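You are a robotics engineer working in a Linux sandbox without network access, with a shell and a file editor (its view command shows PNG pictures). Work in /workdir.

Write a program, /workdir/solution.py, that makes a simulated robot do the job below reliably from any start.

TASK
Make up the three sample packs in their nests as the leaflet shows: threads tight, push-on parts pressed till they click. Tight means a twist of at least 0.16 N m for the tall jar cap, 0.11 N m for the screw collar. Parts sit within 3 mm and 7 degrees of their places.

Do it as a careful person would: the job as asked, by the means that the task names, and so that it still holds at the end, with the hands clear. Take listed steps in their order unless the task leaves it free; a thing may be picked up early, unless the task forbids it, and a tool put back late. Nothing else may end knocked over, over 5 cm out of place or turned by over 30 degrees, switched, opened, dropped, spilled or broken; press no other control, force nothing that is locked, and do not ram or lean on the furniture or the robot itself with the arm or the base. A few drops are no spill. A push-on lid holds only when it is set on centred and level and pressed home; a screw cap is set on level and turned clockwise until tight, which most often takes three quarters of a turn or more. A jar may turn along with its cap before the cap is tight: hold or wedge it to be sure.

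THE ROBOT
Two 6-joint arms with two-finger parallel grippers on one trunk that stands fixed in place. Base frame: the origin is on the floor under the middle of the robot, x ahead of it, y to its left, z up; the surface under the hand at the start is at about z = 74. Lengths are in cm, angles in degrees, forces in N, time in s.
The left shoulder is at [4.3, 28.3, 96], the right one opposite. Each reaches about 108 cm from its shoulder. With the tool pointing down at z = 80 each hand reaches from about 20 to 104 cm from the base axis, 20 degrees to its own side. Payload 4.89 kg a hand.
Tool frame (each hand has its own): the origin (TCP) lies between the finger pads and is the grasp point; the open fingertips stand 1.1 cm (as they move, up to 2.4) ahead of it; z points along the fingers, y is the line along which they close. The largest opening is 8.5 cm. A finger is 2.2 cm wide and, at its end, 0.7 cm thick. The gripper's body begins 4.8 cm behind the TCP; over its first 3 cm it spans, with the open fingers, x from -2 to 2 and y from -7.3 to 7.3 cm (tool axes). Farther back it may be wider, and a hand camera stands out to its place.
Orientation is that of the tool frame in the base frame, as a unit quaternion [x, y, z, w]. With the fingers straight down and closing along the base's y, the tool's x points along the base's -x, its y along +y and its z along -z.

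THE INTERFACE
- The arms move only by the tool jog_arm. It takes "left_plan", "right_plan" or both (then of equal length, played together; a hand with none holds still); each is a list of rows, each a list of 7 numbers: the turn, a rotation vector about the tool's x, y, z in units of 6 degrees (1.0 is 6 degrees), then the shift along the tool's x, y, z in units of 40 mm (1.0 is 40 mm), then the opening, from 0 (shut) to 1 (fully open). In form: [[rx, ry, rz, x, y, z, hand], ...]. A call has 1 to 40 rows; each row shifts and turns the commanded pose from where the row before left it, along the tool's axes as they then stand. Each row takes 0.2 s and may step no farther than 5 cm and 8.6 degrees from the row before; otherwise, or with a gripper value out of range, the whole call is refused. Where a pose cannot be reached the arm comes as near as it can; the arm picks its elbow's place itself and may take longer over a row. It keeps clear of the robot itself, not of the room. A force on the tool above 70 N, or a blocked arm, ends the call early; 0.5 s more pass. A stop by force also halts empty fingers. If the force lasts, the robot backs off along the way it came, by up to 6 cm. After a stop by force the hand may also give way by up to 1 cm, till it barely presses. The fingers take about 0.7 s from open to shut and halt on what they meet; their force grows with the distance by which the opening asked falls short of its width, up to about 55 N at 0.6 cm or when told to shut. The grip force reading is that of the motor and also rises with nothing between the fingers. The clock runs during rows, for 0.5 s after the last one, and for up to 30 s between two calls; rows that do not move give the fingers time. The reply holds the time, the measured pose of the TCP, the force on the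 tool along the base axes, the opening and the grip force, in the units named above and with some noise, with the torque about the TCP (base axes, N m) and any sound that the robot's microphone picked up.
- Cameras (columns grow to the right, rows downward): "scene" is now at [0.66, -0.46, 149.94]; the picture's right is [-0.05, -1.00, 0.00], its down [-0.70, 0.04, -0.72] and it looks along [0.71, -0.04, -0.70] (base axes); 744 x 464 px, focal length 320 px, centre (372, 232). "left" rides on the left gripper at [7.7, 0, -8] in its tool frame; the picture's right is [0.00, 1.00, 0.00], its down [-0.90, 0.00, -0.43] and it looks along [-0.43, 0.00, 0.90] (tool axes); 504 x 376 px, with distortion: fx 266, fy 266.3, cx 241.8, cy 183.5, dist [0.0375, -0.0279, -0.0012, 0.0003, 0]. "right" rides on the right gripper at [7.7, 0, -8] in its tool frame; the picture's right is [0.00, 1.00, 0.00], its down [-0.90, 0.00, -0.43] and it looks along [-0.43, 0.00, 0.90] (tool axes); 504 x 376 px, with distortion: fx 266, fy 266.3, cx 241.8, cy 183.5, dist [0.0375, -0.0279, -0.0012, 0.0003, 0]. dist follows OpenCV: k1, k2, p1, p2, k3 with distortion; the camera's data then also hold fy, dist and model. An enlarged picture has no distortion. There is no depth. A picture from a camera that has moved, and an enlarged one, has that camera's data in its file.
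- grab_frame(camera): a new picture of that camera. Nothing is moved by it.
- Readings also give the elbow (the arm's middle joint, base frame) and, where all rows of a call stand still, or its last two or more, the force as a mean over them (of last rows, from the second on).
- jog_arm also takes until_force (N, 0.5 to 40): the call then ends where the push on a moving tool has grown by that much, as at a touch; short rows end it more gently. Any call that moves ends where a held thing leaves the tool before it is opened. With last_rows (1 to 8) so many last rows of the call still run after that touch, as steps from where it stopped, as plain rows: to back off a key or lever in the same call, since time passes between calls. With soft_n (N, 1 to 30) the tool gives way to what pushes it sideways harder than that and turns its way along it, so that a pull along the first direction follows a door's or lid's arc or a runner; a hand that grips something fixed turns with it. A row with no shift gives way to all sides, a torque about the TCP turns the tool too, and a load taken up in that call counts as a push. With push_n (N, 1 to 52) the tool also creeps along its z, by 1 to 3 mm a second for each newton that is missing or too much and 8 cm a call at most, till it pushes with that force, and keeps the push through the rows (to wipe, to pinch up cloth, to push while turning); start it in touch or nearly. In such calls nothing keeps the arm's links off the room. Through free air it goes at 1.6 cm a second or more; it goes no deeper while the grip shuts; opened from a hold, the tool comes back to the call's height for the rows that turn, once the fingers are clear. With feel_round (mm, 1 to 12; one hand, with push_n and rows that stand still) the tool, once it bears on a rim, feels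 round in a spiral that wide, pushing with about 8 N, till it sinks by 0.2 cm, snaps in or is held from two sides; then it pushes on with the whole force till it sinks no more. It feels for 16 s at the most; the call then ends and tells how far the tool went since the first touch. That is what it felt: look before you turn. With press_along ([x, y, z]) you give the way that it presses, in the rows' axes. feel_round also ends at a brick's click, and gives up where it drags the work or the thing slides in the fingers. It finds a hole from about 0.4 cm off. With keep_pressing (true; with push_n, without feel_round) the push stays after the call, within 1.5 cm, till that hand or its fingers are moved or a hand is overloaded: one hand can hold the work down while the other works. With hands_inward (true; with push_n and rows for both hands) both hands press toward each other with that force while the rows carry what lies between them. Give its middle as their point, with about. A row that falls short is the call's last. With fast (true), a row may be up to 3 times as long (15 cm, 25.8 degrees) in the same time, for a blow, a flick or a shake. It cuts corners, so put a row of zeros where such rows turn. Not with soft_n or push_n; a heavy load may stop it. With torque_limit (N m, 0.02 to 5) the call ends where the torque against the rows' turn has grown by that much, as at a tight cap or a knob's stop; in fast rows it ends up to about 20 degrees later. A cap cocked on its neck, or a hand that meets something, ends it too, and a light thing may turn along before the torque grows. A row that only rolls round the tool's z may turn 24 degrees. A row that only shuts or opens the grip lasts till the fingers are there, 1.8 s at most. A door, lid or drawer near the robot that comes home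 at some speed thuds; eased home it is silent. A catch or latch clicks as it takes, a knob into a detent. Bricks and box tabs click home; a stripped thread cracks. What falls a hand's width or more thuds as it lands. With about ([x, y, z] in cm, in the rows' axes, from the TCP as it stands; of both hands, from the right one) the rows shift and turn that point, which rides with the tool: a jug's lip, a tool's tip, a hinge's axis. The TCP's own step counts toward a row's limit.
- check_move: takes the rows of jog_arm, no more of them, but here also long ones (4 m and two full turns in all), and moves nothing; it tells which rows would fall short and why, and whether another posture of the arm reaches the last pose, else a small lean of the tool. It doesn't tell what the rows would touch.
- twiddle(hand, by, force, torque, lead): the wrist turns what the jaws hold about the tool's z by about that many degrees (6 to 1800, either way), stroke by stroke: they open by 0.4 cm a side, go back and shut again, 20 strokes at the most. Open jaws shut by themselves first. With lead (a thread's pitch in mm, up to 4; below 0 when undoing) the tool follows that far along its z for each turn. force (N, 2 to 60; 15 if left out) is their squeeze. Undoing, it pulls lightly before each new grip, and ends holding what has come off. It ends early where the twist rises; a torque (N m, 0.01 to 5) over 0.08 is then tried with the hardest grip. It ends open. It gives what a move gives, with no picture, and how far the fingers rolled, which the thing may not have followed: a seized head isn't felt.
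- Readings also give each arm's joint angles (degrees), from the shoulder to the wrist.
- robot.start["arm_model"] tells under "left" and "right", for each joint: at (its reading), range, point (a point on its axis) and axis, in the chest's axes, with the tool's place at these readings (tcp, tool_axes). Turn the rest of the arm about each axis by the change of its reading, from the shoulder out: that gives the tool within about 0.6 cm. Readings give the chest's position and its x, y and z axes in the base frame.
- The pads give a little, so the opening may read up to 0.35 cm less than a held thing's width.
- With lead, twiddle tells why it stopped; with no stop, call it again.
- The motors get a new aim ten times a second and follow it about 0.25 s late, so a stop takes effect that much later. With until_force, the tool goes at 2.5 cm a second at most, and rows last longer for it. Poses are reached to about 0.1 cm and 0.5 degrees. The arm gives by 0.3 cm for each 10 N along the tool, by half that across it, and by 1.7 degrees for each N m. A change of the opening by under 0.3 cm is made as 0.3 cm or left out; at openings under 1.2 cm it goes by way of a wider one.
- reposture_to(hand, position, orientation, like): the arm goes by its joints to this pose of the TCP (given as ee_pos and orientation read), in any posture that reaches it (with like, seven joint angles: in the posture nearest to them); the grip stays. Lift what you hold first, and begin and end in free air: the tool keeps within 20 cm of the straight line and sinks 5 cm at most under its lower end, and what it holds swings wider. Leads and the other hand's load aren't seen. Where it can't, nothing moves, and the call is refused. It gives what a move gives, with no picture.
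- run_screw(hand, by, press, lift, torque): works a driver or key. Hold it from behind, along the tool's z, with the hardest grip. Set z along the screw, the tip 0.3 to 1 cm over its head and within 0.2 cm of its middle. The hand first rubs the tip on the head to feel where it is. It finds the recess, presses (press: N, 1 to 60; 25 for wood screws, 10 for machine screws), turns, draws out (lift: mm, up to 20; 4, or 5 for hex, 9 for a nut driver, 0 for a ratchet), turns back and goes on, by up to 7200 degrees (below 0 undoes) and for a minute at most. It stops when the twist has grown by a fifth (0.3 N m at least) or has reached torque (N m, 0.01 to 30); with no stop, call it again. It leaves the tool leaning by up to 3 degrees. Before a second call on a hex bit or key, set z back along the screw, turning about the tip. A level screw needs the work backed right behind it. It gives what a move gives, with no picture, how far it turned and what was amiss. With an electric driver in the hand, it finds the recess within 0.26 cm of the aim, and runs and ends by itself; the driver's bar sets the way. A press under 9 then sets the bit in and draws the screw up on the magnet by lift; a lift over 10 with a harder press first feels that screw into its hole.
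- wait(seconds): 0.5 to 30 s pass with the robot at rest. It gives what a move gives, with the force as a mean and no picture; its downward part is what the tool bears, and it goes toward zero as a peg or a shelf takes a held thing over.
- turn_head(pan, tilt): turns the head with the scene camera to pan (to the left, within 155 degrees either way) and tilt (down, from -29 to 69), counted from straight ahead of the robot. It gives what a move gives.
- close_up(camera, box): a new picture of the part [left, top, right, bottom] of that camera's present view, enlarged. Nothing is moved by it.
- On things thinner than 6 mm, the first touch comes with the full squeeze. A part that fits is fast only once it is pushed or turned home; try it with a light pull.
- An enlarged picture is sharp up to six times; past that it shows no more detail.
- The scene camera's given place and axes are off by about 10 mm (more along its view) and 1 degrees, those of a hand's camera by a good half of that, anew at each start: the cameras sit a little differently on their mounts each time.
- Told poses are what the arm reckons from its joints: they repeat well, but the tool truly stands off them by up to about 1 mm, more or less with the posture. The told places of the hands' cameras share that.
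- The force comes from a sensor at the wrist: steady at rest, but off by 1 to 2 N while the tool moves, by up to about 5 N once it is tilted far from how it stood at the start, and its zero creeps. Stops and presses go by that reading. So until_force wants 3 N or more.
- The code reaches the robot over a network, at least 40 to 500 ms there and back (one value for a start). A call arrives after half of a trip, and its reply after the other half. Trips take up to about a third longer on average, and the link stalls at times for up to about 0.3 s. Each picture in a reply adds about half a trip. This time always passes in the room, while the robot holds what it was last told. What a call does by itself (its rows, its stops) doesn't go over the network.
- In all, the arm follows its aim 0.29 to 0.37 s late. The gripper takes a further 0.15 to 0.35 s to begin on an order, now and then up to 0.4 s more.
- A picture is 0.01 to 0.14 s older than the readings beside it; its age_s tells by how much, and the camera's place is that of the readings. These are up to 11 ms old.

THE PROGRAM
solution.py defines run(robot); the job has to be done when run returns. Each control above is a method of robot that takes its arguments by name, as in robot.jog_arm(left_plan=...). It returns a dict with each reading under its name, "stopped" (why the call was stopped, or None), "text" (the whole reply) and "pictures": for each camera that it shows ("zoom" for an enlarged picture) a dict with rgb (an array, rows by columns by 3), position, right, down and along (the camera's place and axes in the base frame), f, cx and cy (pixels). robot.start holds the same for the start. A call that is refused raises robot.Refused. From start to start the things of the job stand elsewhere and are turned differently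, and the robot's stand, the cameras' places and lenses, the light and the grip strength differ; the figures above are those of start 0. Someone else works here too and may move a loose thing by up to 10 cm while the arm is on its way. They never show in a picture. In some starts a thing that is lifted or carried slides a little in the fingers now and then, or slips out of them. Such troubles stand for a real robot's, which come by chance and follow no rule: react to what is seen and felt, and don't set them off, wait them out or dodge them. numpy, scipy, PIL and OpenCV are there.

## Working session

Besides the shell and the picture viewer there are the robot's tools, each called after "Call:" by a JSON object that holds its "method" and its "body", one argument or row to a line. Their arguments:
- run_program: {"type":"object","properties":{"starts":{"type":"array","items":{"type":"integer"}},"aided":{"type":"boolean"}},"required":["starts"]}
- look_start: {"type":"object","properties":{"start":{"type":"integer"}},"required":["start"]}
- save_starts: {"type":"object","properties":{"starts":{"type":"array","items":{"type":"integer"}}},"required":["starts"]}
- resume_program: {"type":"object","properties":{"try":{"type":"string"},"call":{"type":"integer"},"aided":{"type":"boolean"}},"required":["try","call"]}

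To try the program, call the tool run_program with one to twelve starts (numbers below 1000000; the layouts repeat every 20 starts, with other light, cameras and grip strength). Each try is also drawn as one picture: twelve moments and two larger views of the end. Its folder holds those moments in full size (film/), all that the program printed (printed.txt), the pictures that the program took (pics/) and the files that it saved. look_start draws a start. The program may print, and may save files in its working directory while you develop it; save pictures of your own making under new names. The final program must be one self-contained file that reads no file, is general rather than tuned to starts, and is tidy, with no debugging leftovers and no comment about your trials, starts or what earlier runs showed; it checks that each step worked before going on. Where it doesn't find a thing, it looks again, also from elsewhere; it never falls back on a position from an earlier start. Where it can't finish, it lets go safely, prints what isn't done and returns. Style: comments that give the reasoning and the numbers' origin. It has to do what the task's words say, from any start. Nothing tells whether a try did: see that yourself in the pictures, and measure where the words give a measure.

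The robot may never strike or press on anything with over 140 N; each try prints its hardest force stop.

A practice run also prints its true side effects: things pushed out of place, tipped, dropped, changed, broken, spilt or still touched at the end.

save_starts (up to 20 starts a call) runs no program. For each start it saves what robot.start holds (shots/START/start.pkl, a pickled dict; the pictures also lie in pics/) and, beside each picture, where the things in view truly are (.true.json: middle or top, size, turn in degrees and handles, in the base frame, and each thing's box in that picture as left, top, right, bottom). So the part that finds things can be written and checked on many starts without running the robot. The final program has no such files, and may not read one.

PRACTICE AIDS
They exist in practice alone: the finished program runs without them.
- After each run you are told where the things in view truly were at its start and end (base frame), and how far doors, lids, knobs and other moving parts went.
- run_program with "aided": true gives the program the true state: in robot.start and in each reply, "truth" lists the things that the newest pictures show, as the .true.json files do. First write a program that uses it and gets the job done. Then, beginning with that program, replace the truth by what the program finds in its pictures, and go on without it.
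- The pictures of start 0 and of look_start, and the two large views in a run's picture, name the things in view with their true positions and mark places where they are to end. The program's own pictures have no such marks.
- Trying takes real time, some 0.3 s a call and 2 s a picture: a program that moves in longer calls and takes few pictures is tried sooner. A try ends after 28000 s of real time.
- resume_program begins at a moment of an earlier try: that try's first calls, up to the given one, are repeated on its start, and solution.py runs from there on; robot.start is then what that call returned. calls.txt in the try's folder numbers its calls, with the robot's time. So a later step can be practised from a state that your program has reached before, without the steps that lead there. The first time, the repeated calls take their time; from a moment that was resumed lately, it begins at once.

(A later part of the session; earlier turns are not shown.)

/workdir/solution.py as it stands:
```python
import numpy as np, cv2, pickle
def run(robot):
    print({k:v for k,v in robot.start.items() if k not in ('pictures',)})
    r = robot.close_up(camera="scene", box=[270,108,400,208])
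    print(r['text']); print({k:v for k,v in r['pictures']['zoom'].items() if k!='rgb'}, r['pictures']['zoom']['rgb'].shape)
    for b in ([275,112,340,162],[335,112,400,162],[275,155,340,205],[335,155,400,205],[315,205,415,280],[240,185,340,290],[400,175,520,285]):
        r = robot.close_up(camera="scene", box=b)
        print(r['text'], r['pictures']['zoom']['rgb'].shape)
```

View /workdir/runs/002_start0/pics/001_zoom.png

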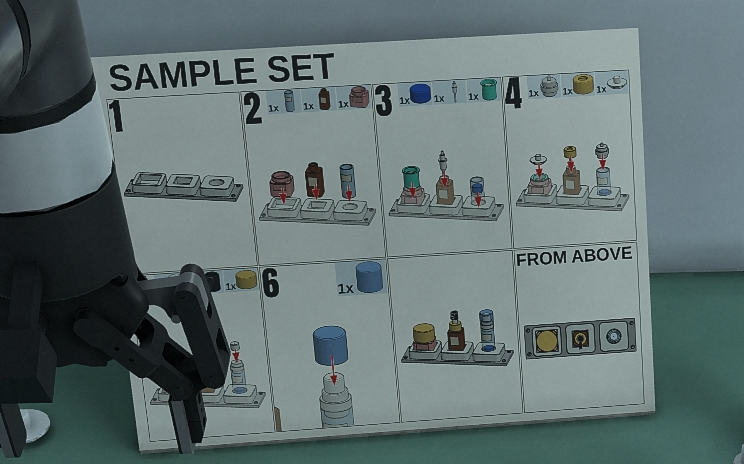

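View /workdir/runs/002_start0/pics/002_zoom.png

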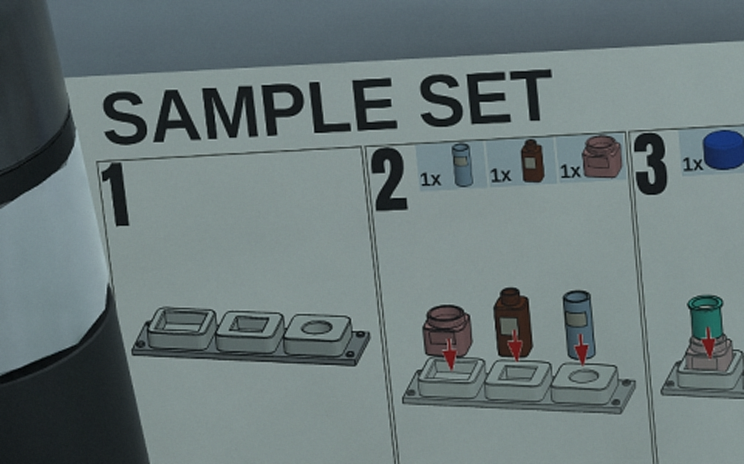

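View /workdir/runs/002_start0/pics/006_zoom.png

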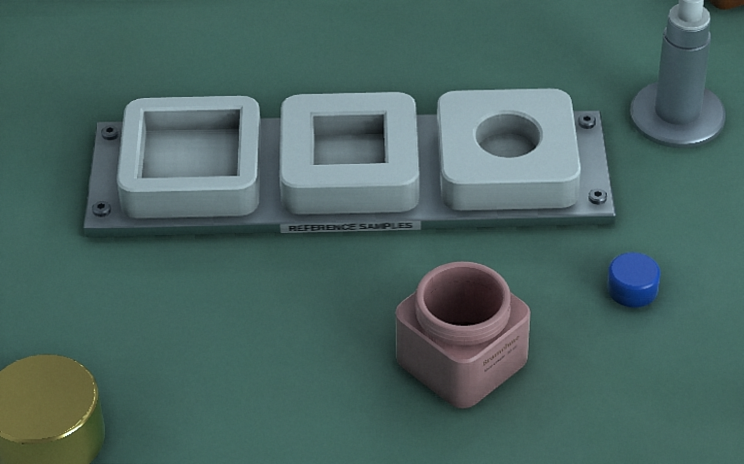

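View /workdir/runs/002_start0/pics/007_zoom.png

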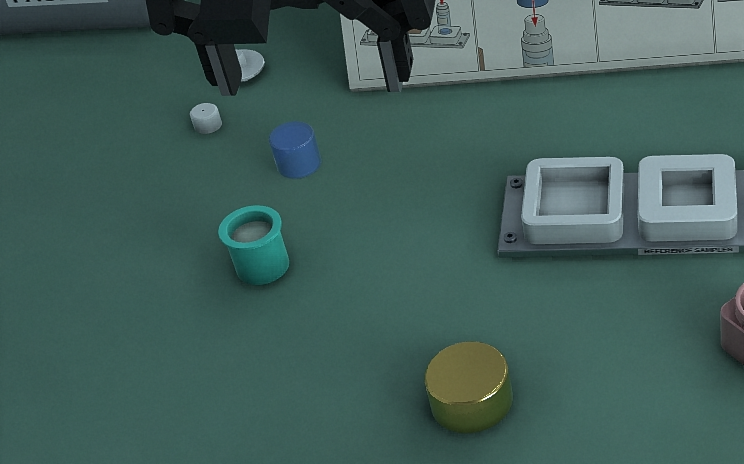

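View /workdir/runs/002_start0/pics/008_zoom.png

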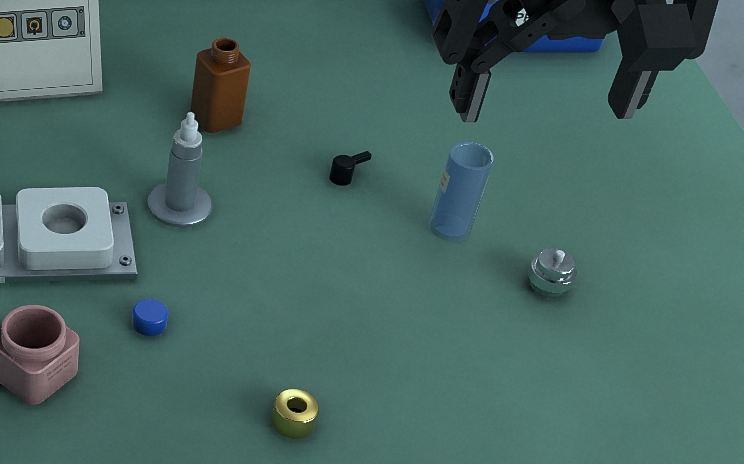

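View /workdir/runs/002_start0/film.png

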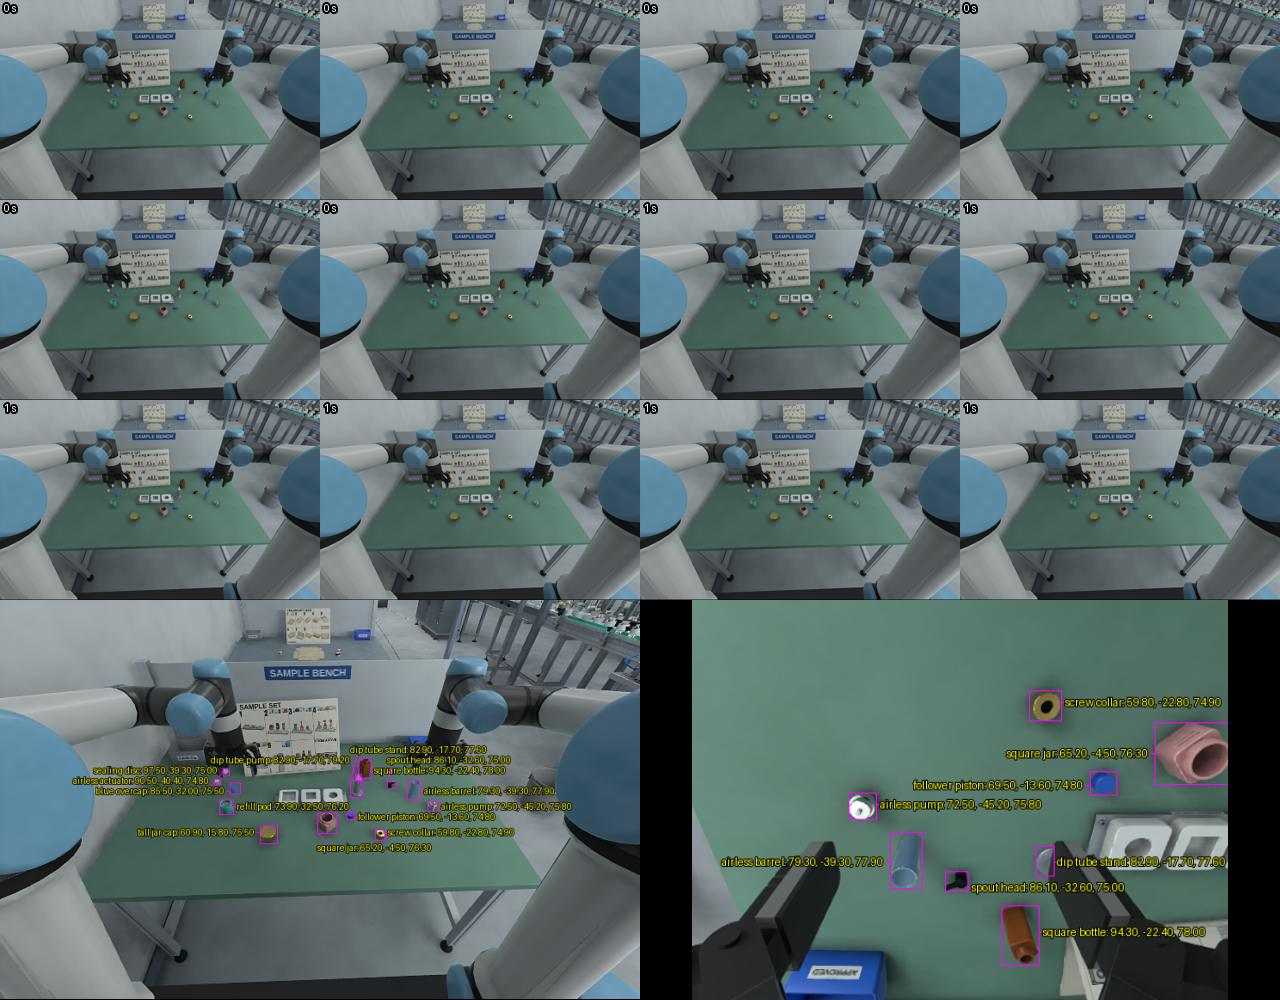

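```bash
cd /workdir; cat > /tmp/a.py <<'EOF'
import json, pickle, numpy as np, cv2
tiles=[]
for s in range(20):
    d=pickle.load(open(f'shots/{s}/start.pkl','rb'))
    print(s, d['left_ee_pos'], d['right_ee_pos'], d['head pan, tilt'], d['chest position'], d['pictures']['scene']['position'], d['pictures']['scene']['f'], d['pictures']['left']['f'],d['pictures']['right']['f'], d['left_joint angles'], d['right_joint angles'])
    tiles.append(d['pictures']['scene']['rgb'][90:340,170:570])
allt={}
for s in range(20):
    T={}
    for c in ('scene','left','right'):
        for t in json.load(open(f'shots/{s}/pics/000_{c}.true.json'))['things']:
            T[t['name']]=t
    for n,t in T.items(): allt.setdefault(n,[]).append((s,t))
for n,l in allt.items():
    print(n,len(l), set(tuple(t['size']) for s,t in l), set(tuple(t['foot_top_z']) for s,t in l), set(t['tilt'] for s,t in l))
    print('   ',[ (s,t['centre'][0],t['centre'][1]) for s,t in l])
for k in range(2):
    im=np.vstack([np.hstack([cv2.resize(t,None,fx=1.3,fy=1.3) for t in tiles[k*12+i*3:k*12+i*3+3]]+[np.zeros((325,520,3),np.uint8)]*(3-len(tiles[k*12+i*3:k*12+i*3+3]))) for i in range(4)])
    cv2.imwrite(f'/tmp/m{k}.png',im[:,:,::-1])
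print(d.keys()); print(d['pictures']['left'].keys())
EOF
python3 /tmp/a.py
```

```text
0 [63.25, 21.56, 100.73] [62.06, -34.17, 100.93] [-2.9, 44.3] [-0.0, 0.01, 96.01] [  0.66  -0.46 149.94] 320.4 266.0 266.0 [6.9, 16.3, 0.0, 91.3, 107.7, 90.0, 7.0] [-5.7, 10.7, 0.0, 98.1, 108.8, 90.0, -5.7]
1 [55.73, 5.65, 103.4] [61.53, -42.96, 107.17] [-7.4, 49.2] [0.01, -0.01, 96.01] [ 9.0000e-02 -1.1300e+00  1.4918e+02] 338.5 266.0 266.0 [23.6, 16.4, 0.0, 87.1, 103.5, 89.9, 23.6] [-14.9, 7.1, 0.0, 92.9, 100.0, 90.0, -15.0]
2 [60.47, 41.6, 108.11] [55.62, -6.93, 108.21] [5.2, 48.2] [-0.01, 0.0, 95.98] [  0.23   0.8  149.33] 378.0 266.0 266.0 [-13.8, 5.5, 0.0, 93.3, 98.8, 90.0, -13.9] [22.5, 14.1, 0.0, 83.0, 97.1, 90.0, 22.5]
3 [62.17, 16.11, 103.65] [56.06, -37.28, 108.88] [-1.0, 47.0] [-0.0, -0.0, 95.98] [  0.4   -0.16 149.52] 338.7 266.0 266.0 [12.2, 16.7, 0.0, 86.3, 103.0, 90.0, 12.3] [-10.0, -0.5, 0.0, 98.5, 98.1, 90.2, -10.0]
4 [55.12, 10.05, 103.03] [47.19, -36.4, 104.52] [-7.7, 48.3] [0.0, 0.0, 96.0] [  0.17  -1.19 149.31] 286.0 266.0 266.0 [19.8, 12.5, 0.0, 92.7, 105.2, 90.0, 19.8] [-11.1, -12.0, 0.0, 115.1, 103.1, 90.0, -11.1]
5 [69.73, 17.76, 98.68] [56.38, -33.39, 100.72] [-8.1, 51.1] [-0.0, 0.01, 95.99] [ -0.15  -1.2  148.89] 379.7 266.0 266.0 [9.5, 26.9, 0.0, 79.4, 106.3, 90.0, 9.4] [-5.5, 3.4, 0.0, 106.7, 110.2, 90.1, -5.5]
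6 [55.57, 7.36, 109.32] [62.82, -49.58, 104.9] [-10.3, 51.4] [-0.0, -0.01, 96.0] [ -0.23  -1.53 148.86] 300.6 266.0 266.0 [22.1, 13.5, 0.0, 82.0, 95.6, 90.0, 22.2] [-21.1, 10.2, 0.0, 92.7, 102.9, 90.0, -21.1]
7 [54.76, 12.11, 100.09] [57.37, -29.73, 100.74] [-1.8, 46.5] [-0.0, 0.01, 96.02] [  0.44  -0.28 149.6 ] 345.2 266.0 266.0 [18.0, 11.8, 0.0, 98.0, 109.8, 90.0, 18.0] [-1.2, 5.8, 0.0, 104.1, 109.9, 90.0, -1.2]
8 [66.5, 24.74, 107.35] [51.08, -23.02, 101.46] [-5.8, 49.8] [0.01, -0.0, 96.01] [ 5.0000e-02 -8.8000e-01  1.4909e+02] 364.0 266.0 266.0 [3.6, 17.2, 0.0, 80.1, 97.4, 90.0, 3.6] [6.9, 0.0, 0.0, 109.1, 109.1, 90.0, 6.9]
9 [57.9, 18.54, 106.61] [49.69, -36.11, 99.72] [-4.0, 46.9] [-0.01, 0.0, 96.0] [  0.51  -0.64 149.37] 286.2 266.0 266.0 [10.7, 9.2, 0.0, 91.2, 100.5, 90.0, 10.7] [-10.0, -6.0, 0.0, 117.5, 111.4, 90.1, -10.0]
10 [55.6, 6.75, 105.1] [51.25, -34.35, 109.13] [-11.0, 48.9] [0.0, 0.0, 95.99] [ 4.0000e-02 -1.6800e+00  1.4923e+02] 380.3 266.0 266.0 [22.7, 14.9, 0.0, 86.5, 101.5, 90.0, 22.6] [-7.4, -6.8, 0.0, 103.9, 97.2, 90.0, -7.3]
11 [58.73, 22.8, 100.6] [63.28, -20.8, 103.34] [2.2, 47.6] [-0.01, -0.0, 96.0] [  0.33   0.34 149.44] 376.7 266.0 266.0 [6.2, 10.2, 0.0, 99.3, 109.5, 90.0, 6.2] [7.6, 15.8, 0.0, 88.0, 103.8, 90.0, 7.7]
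12 [59.75, 19.63, 98.78] [63.95, -28.69, 98.69] [-3.5, 50.4] [-0.01, 0.02, 96.0] [ 1.0000e-02 -5.3000e-01  1.4899e+02] 341.3 266.0 266.0 [9.3, 13.8, 0.0, 97.6, 111.4, 90.0, 9.2] [-0.1, 15.5, 0.0, 95.5, 111.0, 90.0, -0.1]
13 [67.42, 28.53, 107.98] [52.51, -35.13, 102.29] [0.3, 44.9] [0.0, -0.01, 96.0] [6.1000e-01 5.0000e-02 1.4985e+02] 294.2 266.0 266.0 [0.1, 17.0, 0.0, 79.5, 96.6, 90.0, 0.1] [-8.2, -3.1, 0.0, 110.8, 107.7, 90.0, -8.3]
14 [54.16, 14.47, 107.25] [54.37, -24.32, 103.08] [-2.2, 49.2] [-0.0, 0.01, 95.97] [  0.15  -0.34 149.18] 344.7 266.0 266.0 [15.8, 7.0, 0.0, 92.8, 99.9, 90.0, 15.8] [5.0, 2.9, 0.0, 103.6, 106.6, 90.0, 5.1]
15 [58.75, 8.11, 108.32] [63.24, -41.19, 102.42] [-5.6, 45.7] [0.01, 0.01, 95.99] [  0.48  -0.88 149.72] 290.2 266.0 266.0 [20.4, 16.8, 0.0, 79.3, 96.0, 90.0, 20.4] [-12.7, 10.9, 0.0, 95.5, 106.5, 90.0, -12.7]
16 [54.37, 13.57, 107.62] [59.68, -43.94, 106.19] [-4.1, 46.2] [-0.0, 0.01, 95.99] [  0.5   -0.65 149.59] 293.6 266.0 266.0 [16.6, 7.9, 0.0, 91.4, 99.2, 90.0, 16.7] [-16.5, 4.9, 0.0, 96.8, 101.7, 90.0, -16.5]
17 [55.54, 23.64, 107.54] [52.52, -19.5, 99.62] [-3.8, 49.3] [0.01, 0.0, 96.01] [ 1.3000e-01 -5.8000e-01  1.4916e+02] 324.2 266.0 266.0 [5.6, 3.3, 0.0, 96.5, 99.8, 90.0, 5.6] [10.8, 4.8, 0.0, 107.0, 111.7, 90.0, 10.8]
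18 [51.94, 21.08, 107.33] [69.82, -28.66, 100.78] [-14.8, 42.8] [-0.01, -0.01, 96.0] [  0.5   -2.41 150.19] 314.3 266.0 266.0 [9.1, 0.2, 0.0, 100.0, 100.2, 90.0, 9.1] [0.0, 22.1, 0.0, 83.2, 105.4, 90.0, 0.0]
19 [54.81, 11.85, 104.78] [57.2, -30.43, 107.6] [-0.1, 47.1] [0.01, -0.0, 95.99] [ 3.800e-01 -2.000e-02  1.495e+02] 294.9 266.0 266.0 [18.2, 10.3, 0.0, 92.8, 103.1, 90.0, 18.2] [-2.0, 2.8, 0.0, 96.9, 99.8, 90.0, -2.0]
square jar 20 {(5.2, 5.2, 4.7)} {(74.0, 78.7)} {0}
    [(0, 65.2, -4.5), (1, 52.4, 20.0), (2, 52.3, 42.1), (3, 87.8, 27.8), (4, 70.6, 26.1), (5, 45.1, -0.4), (6, 60.5, 26.8), (7, 54.8, -0.9), (8, 68.4, 38.6), (9, 82.1, 14.3), (10, 73.7, -11.4), (11, 57.7, 22.3), (12, 48.3, 21.8), (13, 68.1, 4.8), (14, 47.1, -2.4), (15, 75.8, 25.1), (16, 63.1, -3.9), (17, 56.1, 35.8), (18, 59.2, 31.4), (19, 80.8, 7.1)]
refill pod 20 {(4.4, 4.4, 4.4)} {(74.0, 78.4)} {0}
    [(0, 73.9, 32.5), (1, 76.3, -8.7), (2, 83.6, 45.2), (3, 53.3, -7.5), (4, 74.9, 11.3), (5, 73.3, 41.2), (6, 64.4, 14.1), (7, 73.3, 24.0), (8, 51.4, -2.6), (9, 63.0, -3.2), (10, 48.0, -18.7), (11, 80.9, -6.5), (12, 70.9, 19.3), (13, 83.8, 24.2), (14, 69.6, 25.6), (15, 86.0, 37.7), (16, 90.9, 19.8), (17, 78.1, -5.1), (18, 83.9, 3.3), (19, 55.1, 43.3)]
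sealing disc 20 {(4.3, 4.3, 2.0)} {(74.0, 76.0)} {0}
    [(0, 97.5, 39.3), (1, 50.6, 37.5), (2, 63.1, 16.7), (3, 75.6, 15.4), (4, 81.8, 30.0), (5, 54.0, 11.9), (6, 76.1, 31.0), (7, 83.6, 31.3), (8, 51.1, 18.4), (9, 66.9, 7.0), (10, 50.0, 1.3), (11, 79.3, 12.5), (12, 74.0, 7.0), (13, 65.5, 27.8), (14, 49.4, 18.6), (15, 57.5, 6.8), (16, 55.5, 17.3), (17, 77.6, 24.8), (18, 80.2, 27.6), (19, 81.7, 50.0)]
square bottle 20 {(3.8, 3.8, 8.0)} {(74.0, 82.0)} {0}
    [(0, 94.3, -22.4), (1, 46.5, -50.6), (2, 70.5, -15.5), (3, 54.8, -35.7), (4, 64.4, -56.3), (5, 71.4, -14.7), (6, 62.2, -29.8), (7, 51.2, -29.0), (8, 76.6, -25.8), (9, 59.6, -45.7), (10, 58.1, -55.8), (11, 52.3, 4.0), (12, 57.8, -39.2), (13, 99.7, -38.4), (14, 71.8, -11.4), (15, 76.1, -32.8), (16, 66.5, -42.9), (17, 47.9, -10.7), (18, 48.4, -18.1), (19, 72.2, -47.1)]
dip tube pump 20 {(2.2, 2.2, 9.0)} {(74.7, 83.7)} {0}
    [(0, 82.9, -17.7), (1, 81.5, -35.2), (2, 81.9, -22.9), (3, 78.0, -39.9), (4, 82.5, -40.1), (5, 66.7, -36.9), (6, 70.7, -38.1), (7, 70.3, -20.7), (8, 74.0, -16.8), (9, 74.7, -30.7), (10, 75.3, -35.1), (11, 71.6, -19.7), (12, 75.6, -28.0), (13, 75.4, -21.4), (14, 76.4, -39.9), (15, 82.2, -42.6), (16, 79.9, -23.6), (17, 65.4, -33.4), (18, 75.1, -25.9), (19, 73.4, -20.9)]
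airless barrel 20 {(3.4, 3.4, 7.8)} {(74.0, 81.8)} {0}
    [(0, 79.3, -39.3), (1, 38.4, -32.1), (2, 74.2, -41.8), (3, 87.6, -33.1), (4, 51.3, -45.2), (5, 50.5, -52.7), (6, 53.3, -49.6), (7, 94.6, -31.0), (8, 48.4, -39.4), (9, 56.7, -33.1), (10, 75.3, -52.0), (11, 81.7, -31.7), (12, 51.6, -27.5), (13, 70.7, -40.5), (14, 53.3, -20.8), (15, 53.2, -44.6), (16, 84.0, -8.6), (17, 55.5, -50.9), (18, 84.5, -7.6), (19, 88.7, -34.7)]
follower piston 20 {(2.6, 2.6, 1.6)} {(74.0, 75.6)} {0}
    [(0, 69.5, -13.6), (1, 69.5, -42.5), (2, 52.2, -5.7), (3, 87.7, -55.8), (4, 73.3, -28.7), (5, 74.5, -25.9), (6, 56.4, -44.1), (7, 84.0, -45.6), (8, 64.4, -35.6), (9, 58.8, -24.4), (10, 54.4, -26.4), (11, 59.6, -22.7), (12, 45.0, -30.2), (13, 85.7, -35.2), (14, 49.8, -11.6), (15, 94.4, -41.7), (16, 80.0, -30.6), (17, 57.6, -32.6), (18, 61.1, -24.8), (19, 77.0, -28.5)]
tall jar cap 20 {(5.5, 5.5, 3.1)} {(74.0, 77.1)} {0}
    [(0, 60.9, 15.8), (1, 66.6, 13.8), (2, 71.0, 45.7), (3, 62.6, 33.6), (4, 54.8, -4.1), (5, 71.4, 7.7), (6, 46.9, 10.7), (7, 83.4, 42.7), (8, 79.7, 27.3), (9, 65.6, 17.0), (10, 64.7, 32.8), (11, 70.0, 55.9), (12, 77.7, 30.3), (13, 61.4, 41.9), (14, 61.9, 21.1), (15, 59.0, 19.8), (16, 64.8, 29.9), (17, 67.2, 22.2), (18, 56.9, 14.5), (19, 90.4, 31.1)]
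screw collar 20 {(3.1, 3.1, 1.9)} {(74.0, 75.9)} {0}
    [(0, 59.8, -22.8), (1, 72.7, -18.5), (2, 69.8, -35.0), (3, 64.5, -8.3), (4, 75.5, -10.7), (5, 60.5, -54.3), (6, 69.9, -20.8), (7, 77.6, -18.6), (8, 66.3, -44.8), (9, 82.6, -16.5), (10, 62.5, -31.5), (11, 73.7, -40.8), (12, 68.0, -23.4), (13, 68.2, -8.7), (14, 88.7, -44.3), (15, 70.7, -48.3), (16, 63.5, -27.0), (17, 60.6, -14.9), (18, 86.5, -46.1), (19, 82.2, -20.4)]
spout head 20 {(1.9, 3.6, 2.0)} {(74.0, 76.0)} {0}
    [(0, 86.1, -32.6), (1, 62.8, -36.7), (2, 61.2, -4.5), (3, 64.6, -1.9), (4, 73.5, -35.6), (5, 62.4, -46.3), (6, 69.6, -14.7), (7, 81.0, -8.5), (8, 74.9, -33.0), (9, 89.0, -39.1), (10, 55.4, -17.0), (11, 57.0, -38.8), (12, 43.1, -9.1), (13, 87.4, -11.3), (14, 64.5, -27.9), (15, 49.1, -20.7), (16, 60.0, -11.4), (17, 77.8, -14.0), (18, 62.2, -33.4), (19, 61.8, -24.2)]
airless pump 20 {(3.4, 3.4, 3.7)} {(74.0, 77.7)} {0}
    [(0, 72.5, -45.2), (1, 61.7, -43.5), (2, 86.2, -33.5), (3, 81.0, -48.5), (4, 58.2, -20.7), (5, 68.6, -28.3), (6, 52.9, -38.4), (7, 55.9, -10.2), (8, 47.6, -25.5), (9, 63.3, -33.2), (10, 40.7, -40.7), (11, 56.5, -11.5), (12, 54.9, -13.4), (13, 68.3, -28.9), (14, 59.0, -31.8), (15, 66.9, -40.3), (16, 62.8, -17.1), (17, 87.2, -35.6), (18, 93.2, -30.0), (19, 58.0, -43.6)]
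airless actuator 20 {(2.2, 2.2, 1.6)} {(74.0, 75.6)} {0}
    [(0, 90.5, 40.4), (1, 67.4, 22.2), (2, 65.8, 32.6), (3, 59.4, -5.3), (4, 61.0, 35.1), (5, 58.3, 22.7), (6, 73.4, 22.0), (7, 76.6, 6.2), (8, 74.8, 9.5), (9, 76.3, 22.1), (10, 73.4, -4.1), (11, 70.3, 36.9), (12, 51.7, 13.5), (13, 58.2, 17.5), (14, 52.9, 5.2), (15, 75.1, 13.6), (16, 97.0, 35.8), (17, 43.7, 14.3), (18, 87.1, 14.6), (19, 77.0, 41.7)]
blue overcap 20 {(3.5, 3.5, 3.1)} {(74.0, 77.1)} {0}
    [(0, 85.5, 32.0), (1, 67.9, 39.0), (2, 80.8, 57.2), (3, 80.9, -12.4), (4, 48.8, 11.6), (5, 73.2, 30.1), (6, 43.3, -11.1), (7, 61.2, 34.6), (8, 55.8, 37.4), (9, 77.1, 37.1), (10, 77.3, 24.6), (11, 68.0, 30.1), (12, 60.2, 43.6), (13, 75.9, 33.0), (14, 87.3, 27.0), (15, 63.4, -0.3), (16, 76.9, 21.4), (17, 84.1, 32.3), (18, 87.9, 25.1), (19, 70.7, 26.8)]
dip tube stand 19 {(5.4, 5.4, 7.2)} {(74.0, 81.2)} {0}
    [(0, 82.9, -17.7), (1, 81.5, -35.2), (2, 81.9, -22.9), (3, 78.0, -39.9), (5, 66.7, -36.9), (6, 70.7, -38.1), (7, 70.3, -20.7), (8, 74.0, -16.8), (9, 74.7, -30.7), (10, 75.3, -35.1), (11, 71.6, -19.7), (12, 75.6, -28.0), (13, 75.4, -21.4), (14, 76.4, -39.9), (15, 82.2, -42.6), (16, 79.9, -23.6), (17, 65.4, -33.4), (18, 75.1, -25.9), (19, 73.4, -20.9)]
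leaflet 8 {(42.0, 19.3, 26.5)} {(74.0, 100.5)} {0}
    [(1, 91.9, -8.4), (5, 89.0, -6.8), (6, 85.9, -10.4), (8, 92.5, -1.9), (10, 91.4, -7.9), (11, 97.5, -2.8), (12, 88.5, -0.6), (18, 101.0, -2.7)]
faults bin 1 {(15.0, 10.5, 7.5)} {(74.0, 81.5)} {0}
    [(5, 94.0, 46.0)]
approved bin 2 {(15.0, 10.5, 7.5)} {(74.0, 81.5)} {0}
    [(6, 88.2, -63.0), (12, 93.2, -53.0)]
dict_keys(['stopped', 'text', 'time', 'left_ee_pos', 'left_orientation', 'left_force', 'left_wrist_torque', 'left_finger_gap', 'left_gripper_force', 'left_joint angles', 'left_elbow', 'right_ee_pos', 'right_orientation', 'right_force', 'right_wrist_torque', 'right_finger_gap', 'right_gripper_force', 'right_joint angles', 'right_elbow', 'chest position', 'chest axes', 'head pan, tilt', 'pictures', 'arm_model'])
dict_keys(['position', 'right', 'down', 'along', 'f', 'cx', 'cy', 'fy', 'dist', 'model', 'age_s', 'rgb'])
```

View /tmp/m0.png

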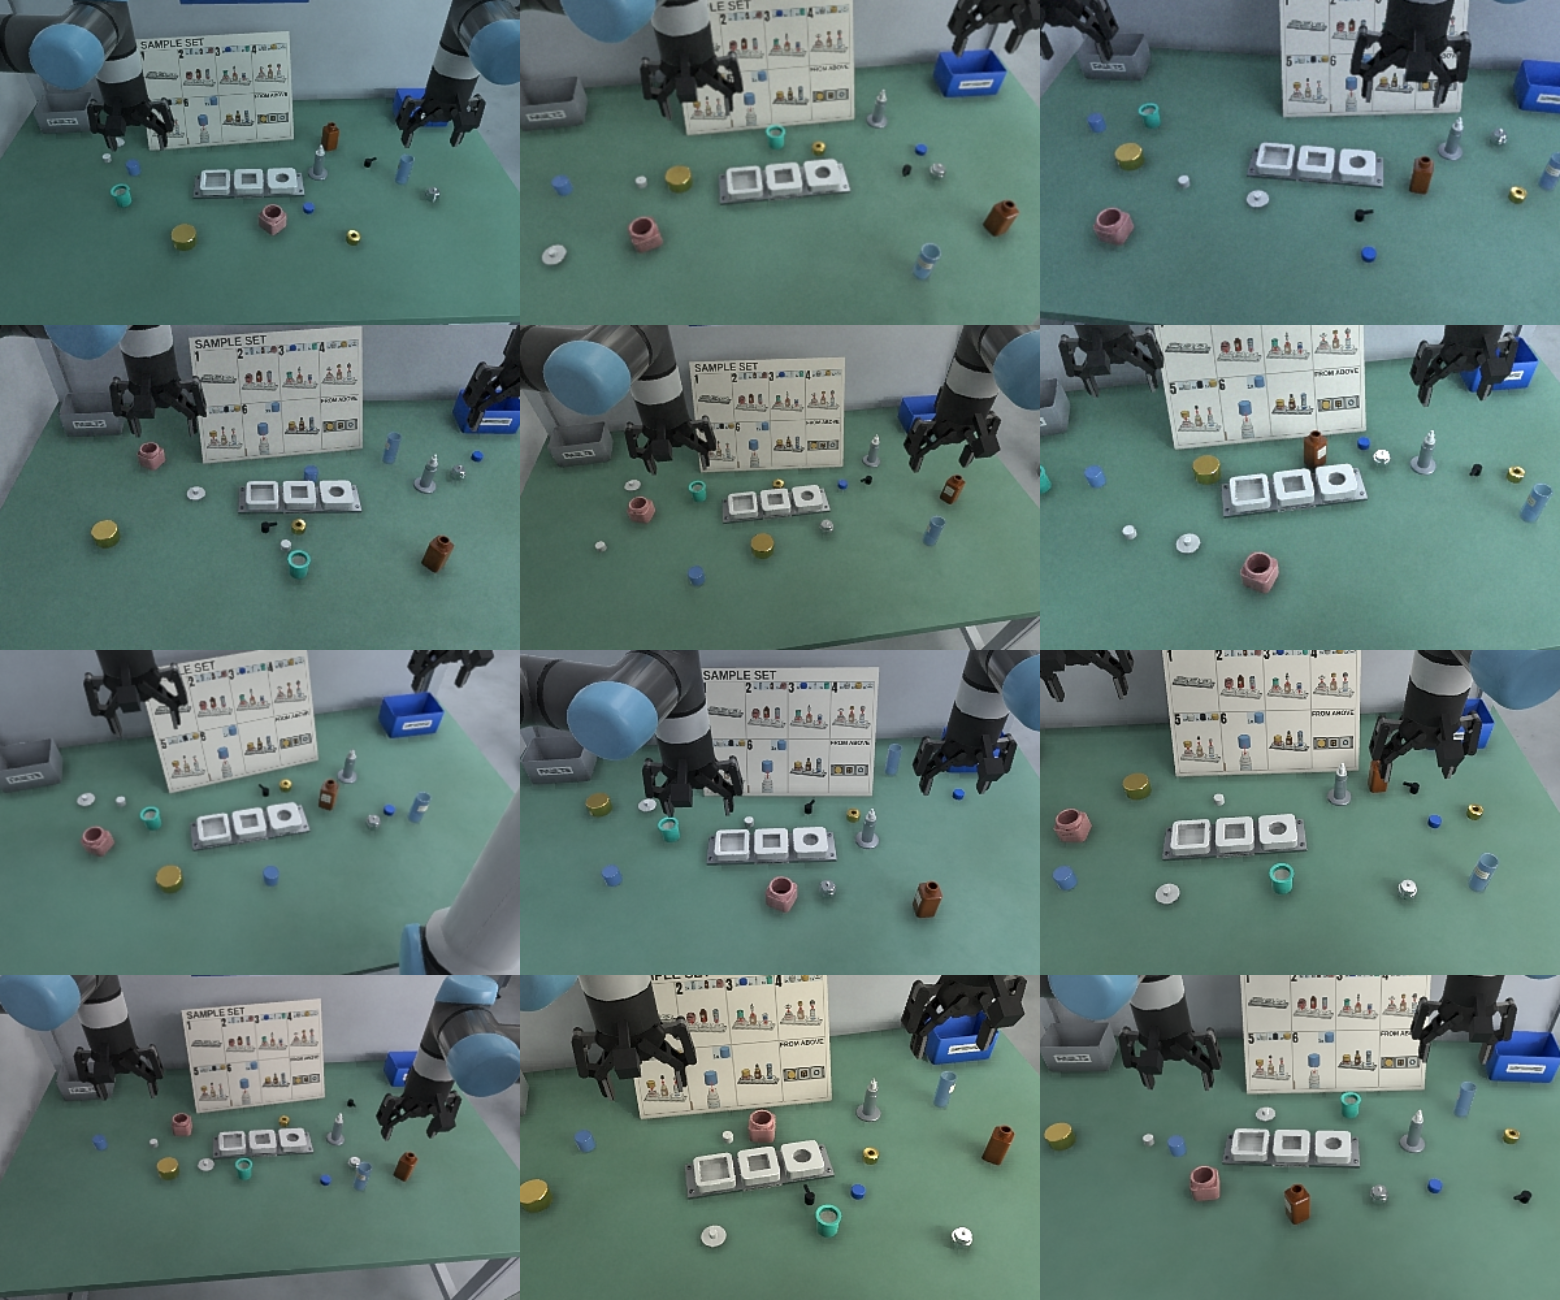

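View /tmp/m1.png

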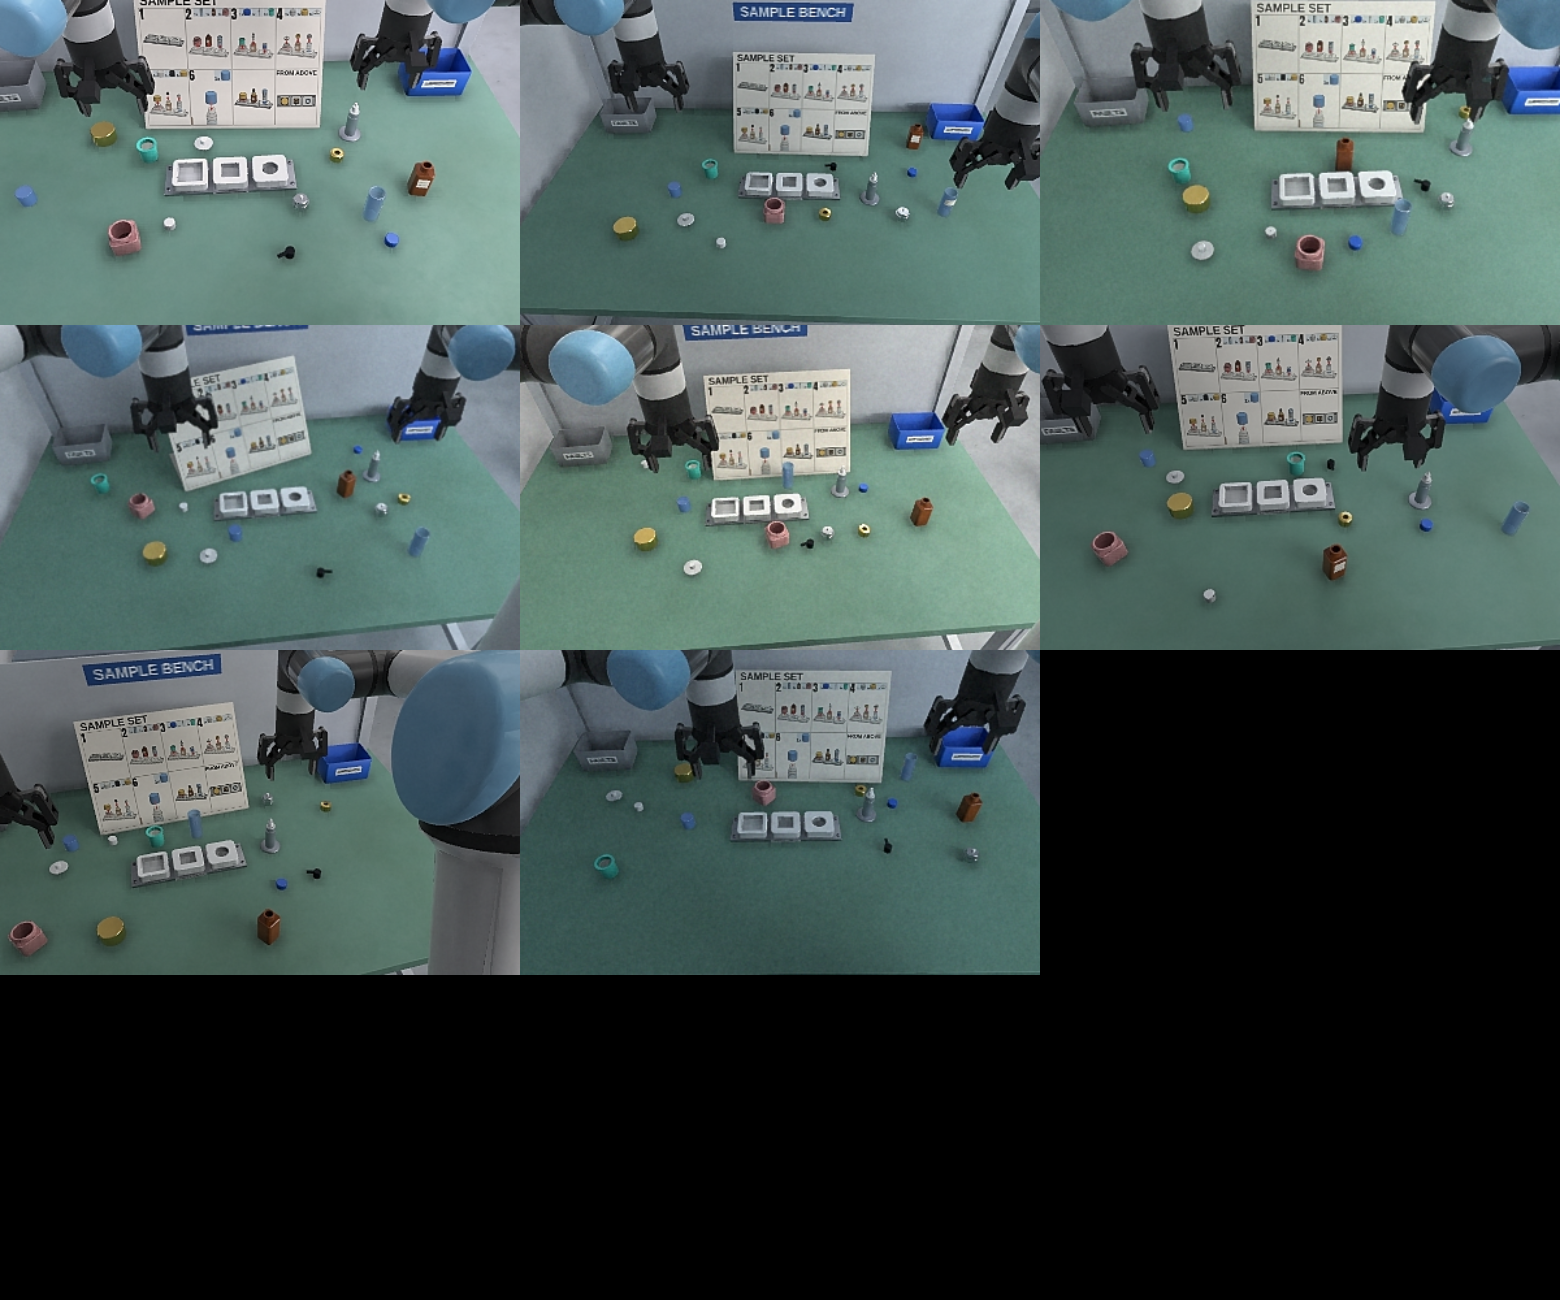

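```bash
mkdir -p /workdir/dev; cd /workdir; cat > dev/lib0.py <<'EOF'
import numpy as np, cv2, pickle, time
from scipy.spatial.transform import Rotation as Rot
DOWN = np.diag([-1.0, 1.0, -1.0])
def rz(d): return Rot.from_euler('z', d, degrees=True).as_matrix()
def ry(d): return Rot.from_euler('y', d, degrees=True).as_matrix()
def rx(d): return Rot.from_euler('x', d, degrees=True).as_matrix()
class Bot:
    def __init__(s, robot):
        s.r = robot; s.last = robot.start; s.open = {'left':1.0,'right':1.0}
    def pose(s, h):
        return np.array(s.last[h+'_ee_pos']), Rot.from_quat(s.last[h+'_orientation']).as_matrix()
    def rows(s, h, p1, R1, grip=None, step=4.0, astep=8.0, start=None):
        p0, R0 = start or s.pose(h)
        if grip is None: grip = s.open[h]
        rv = Rot.from_matrix(R0.T @ R1).as_rotvec()
        n = max(1, int(np.ceil(max(np.linalg.norm(p1-p0)/step, np.degrees(np.linalg.norm(rv))/astep))))
        out = []
        for i in range(n):
            Ri = R0 @ Rot.from_rotvec(rv*i/n).as_matrix()
            d = Ri.T @ (p1-p0)/n
            out.append([*map(float,np.degrees(rv)/n/6), *map(float,d/4), float(grip)])
        return out
    def jog(s, h, rows, **k):
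        for i in range(0,len(rows),40):
            s.last = s.r.jog_arm(**{h+'_plan':rows[i:i+40]}, **k)
        s.open[h] = rows[-1][6]
        return s.last
    def go(s, h, p, R=None, grip=None, step=4.0, astep=8.0, **k):
        if R is None: R = s.pose(h)[1]
        r = s.jog(h, s.rows(h, np.array(p,float), R, grip, step, astep), **k)
        q, Q = s.pose(h)
        print('go', h, np.round(p,2), 'err', np.round(q-p,2), np.round(np.degrees(Rot.from_matrix(Q@R.T).as_rotvec()),2), 'F', r[h+'_force'], 'gap', r[h+'_finger_gap'], r[h+'_gripper_force'], r['stopped'], 't', r['time'], list(r.get('pictures',{})))
        return r
EOF
cat dev/lib0.py > solution.py; cat >> solution.py <<'EOF'
def run(robot):
    b = Bot(robot)
    T = {t['name']:t for t in robot.start['truth']}
    r = b.go('left', [63,21,101], DOWN)
    print(r['text'])
    print(r.keys())
    # the leaflet, with the left hand leaning forward
    R = ry(-38) @ DOWN
    b.go('left', [84,4,88], R)
    r = robot.grab_frame(camera='left')
    print(r['text'], r.keys())
    # scene close-ups with hand out of the way
    b.go('left', [63,35,101], DOWN)
    for box in ([275,112,400,205],[275,118,335,160],[335,118,395,160],[278,158,338,202],[338,158,398,202]):
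        robot.close_up(camera='scene', box=box)
EOF
```

```text
(no output)
```

Call:
{"method": "run_program", "body": {
  "starts": [0],
  "aided": true
}}

```text
start 0: the program ran to its end; ended at 7 s after 9 calls; force stops 0; side effects: none; picture: runs/003_start0/film.png
truly, at the start (base frame, cm): square jar middle [65.2, -4.5, 76.3], turned -47.0 degrees; refill pod middle [73.9, 32.5, 76.2], turned -28.0 degrees; sealing disc middle [97.5, 39.3, 75.0], turned -149.0 degrees; square bottle middle [94.3, -22.4, 78.0], turned 22.0 degrees; dip tube pump middle [82.9, -17.7, 79.2], turned -65.0 degrees; airless barrel middle [79.3, -39.3, 77.9], turned 155.0 degrees; follower piston middle [69.5, -13.6, 74.8], turned 4.0 degrees; tall jar cap middle [60.9, 15.8, 75.5], turned 42.0 degrees; screw collar middle [59.8, -22.8, 74.9], turned 29.0 degrees; spout head middle [86.1, -32.6, 75.0], turned 25.0 degrees; airless pump middle [72.5, -45.2, 75.8], turned 143.0 degrees; airless actuator middle [90.5, 40.4, 74.8], turned 143.0 degrees; blue overcap middle [85.5, 32.0, 75.5], turned 84.0 degrees; dip tube stand middle [82.9, -17.7, 77.6], turned -65.0 degrees
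truly, at the end (base frame, cm): square jar middle [65.2, -4.5, 76.3], turned -47.0 degrees; refill pod middle [73.9, 32.5, 76.2], turned -28.0 degrees; sealing disc middle [97.5, 39.3, 75.0], turned -149.0 degrees; square bottle middle [94.3, -22.4, 78.0], turned 22.0 degrees; dip tube pump middle [82.9, -17.7, 79.2], turned -65.0 degrees; airless barrel middle [79.3, -39.3, 77.9], turned 155.0 degrees; follower piston middle [69.5, -13.6, 74.8], turned 4.0 degrees; tall jar cap middle [60.9, 15.8, 75.5], turned 42.0 degrees; screw collar middle [59.8, -22.8, 74.9], turned 29.0 degrees; spout head middle [86.1, -32.6, 75.0], turned 25.0 degrees; airless pump middle [72.5, -45.2, 75.8], turned 143.0 degrees; airless actuator middle [90.5, 40.4, 74.8], turned 143.0 degrees; blue overcap middle [85.5, 32.0, 75.5], turned 84.0 degrees; dip tube stand middle [82.9, -17.7, 77.6], turned -65.0 degrees
go left [ 63  21 101] err [0.01 0.05 0.03] [0.   0.   0.11] F [0.2, 0.3, -0.3] gap 8.53 0.0 None t 1.6 []
time: 1.6
left_ee_pos: [63.01, 21.05, 101.03]
left_orientation: [-0.001, 1.0, 0.0, 0.0]
left_force: [0.2, 0.3, -0.3]
left_wrist_torque: [-0.01, 0.05, -0.01]
left_finger_gap: 8.53
left_gripper_force: 0.0
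left_joint angles: [7.4, 16.1, 0.0, 91.1, 107.3, 90.0, 7.5]
left_elbow: [17.6, 39.79, 136.8]
right_ee_pos: [62.06, -34.17, 100.93]
right_orientation: [0.0, 1.0, 0.0, 0.0]
right_force: [0.0, 0.0, 0.0]
right_wrist_torque: [0.0, 0.0, 0.0]
right_finger_gap: 8.53
right_gripper_force: 0.1
right_joint angles: [-5.7, 10.7, 0.0, 98.1, 108.8, 90.0, -5.7]
right_elbow: [13.91, -42.11, 137.81]
left joints allow a turn about the tool's z of: [180.0, -160.0]
chest position: [-0.0, 0.01, 96.01]
chest axes: [[1.0, 0.0, 0.0], [0.0, 1.0, 0.0], [0.0, 0.0, 1.0]]
head pan, tilt: [-2.9, 44.3]
dict_keys(['stopped', 'text', 'time', 'left_ee_pos', 'left_orientation', 'left_force', 'left_wrist_torque', 'left_finger_gap', 'left_gripper_force', 'left_joint angles', 'left_elbow', 'right_ee_pos', 'right_orientation', 'right_force', 'right_wrist_torque', 'right_finger_gap', 'right_gripper_force', 'right_joint angles', 'right_elbow', "left joints allow a turn about the tool's z of", 'chest position', 'chest axes', 'head pan, tilt', 'truth', 'pictures'])
go left [84  4 88] err [-0.03 -0.02  0.02] [0.33 0.19 0.11] F [0.3, 1.1, -0.7] gap 8.53 0.1 None t 3.9 []
taken dict_keys(['stopped', 'text', 'taken', 'truth', 'pictures'])
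go left [ 63  35 101] err [ 0.06  0.06 -0.3 ] [-0.34 -0.34 -0.23] F [0.5, 0.2, -0.5] gap 8.53 0.1 None t 6.7 []
```

```bash
cd /workdir; ls runs/003_start0/pics; cat runs/003_start0/calls.txt
```

```text
000_left.json
000_left.png
000_right.json
000_right.png
000_scene.json
000_scene.png
003_left.json
003_left.png
006_zoom.json
006_zoom.png
007_zoom.json
007_zoom.png
008_zoom.json
008_zoom.png
009_zoom.json
009_zoom.png
010_zoom.json
010_zoom.png
1 1.6 s jog_arm
2 3.9 s jog_arm
3 4.0 s grab_frame
4 6.7 s jog_arm
5 6.8 s close_up
6 6.9 s close_up
7 7.0 s close_up
8 7.1 s close_up
9 7.3 s close_up
```

View /workdir/runs/003_start0/pics/001_left.png

```text
The path /workdir/runs/003_start0/pics/001_left.png does not exist. Please provide a valid path.
```

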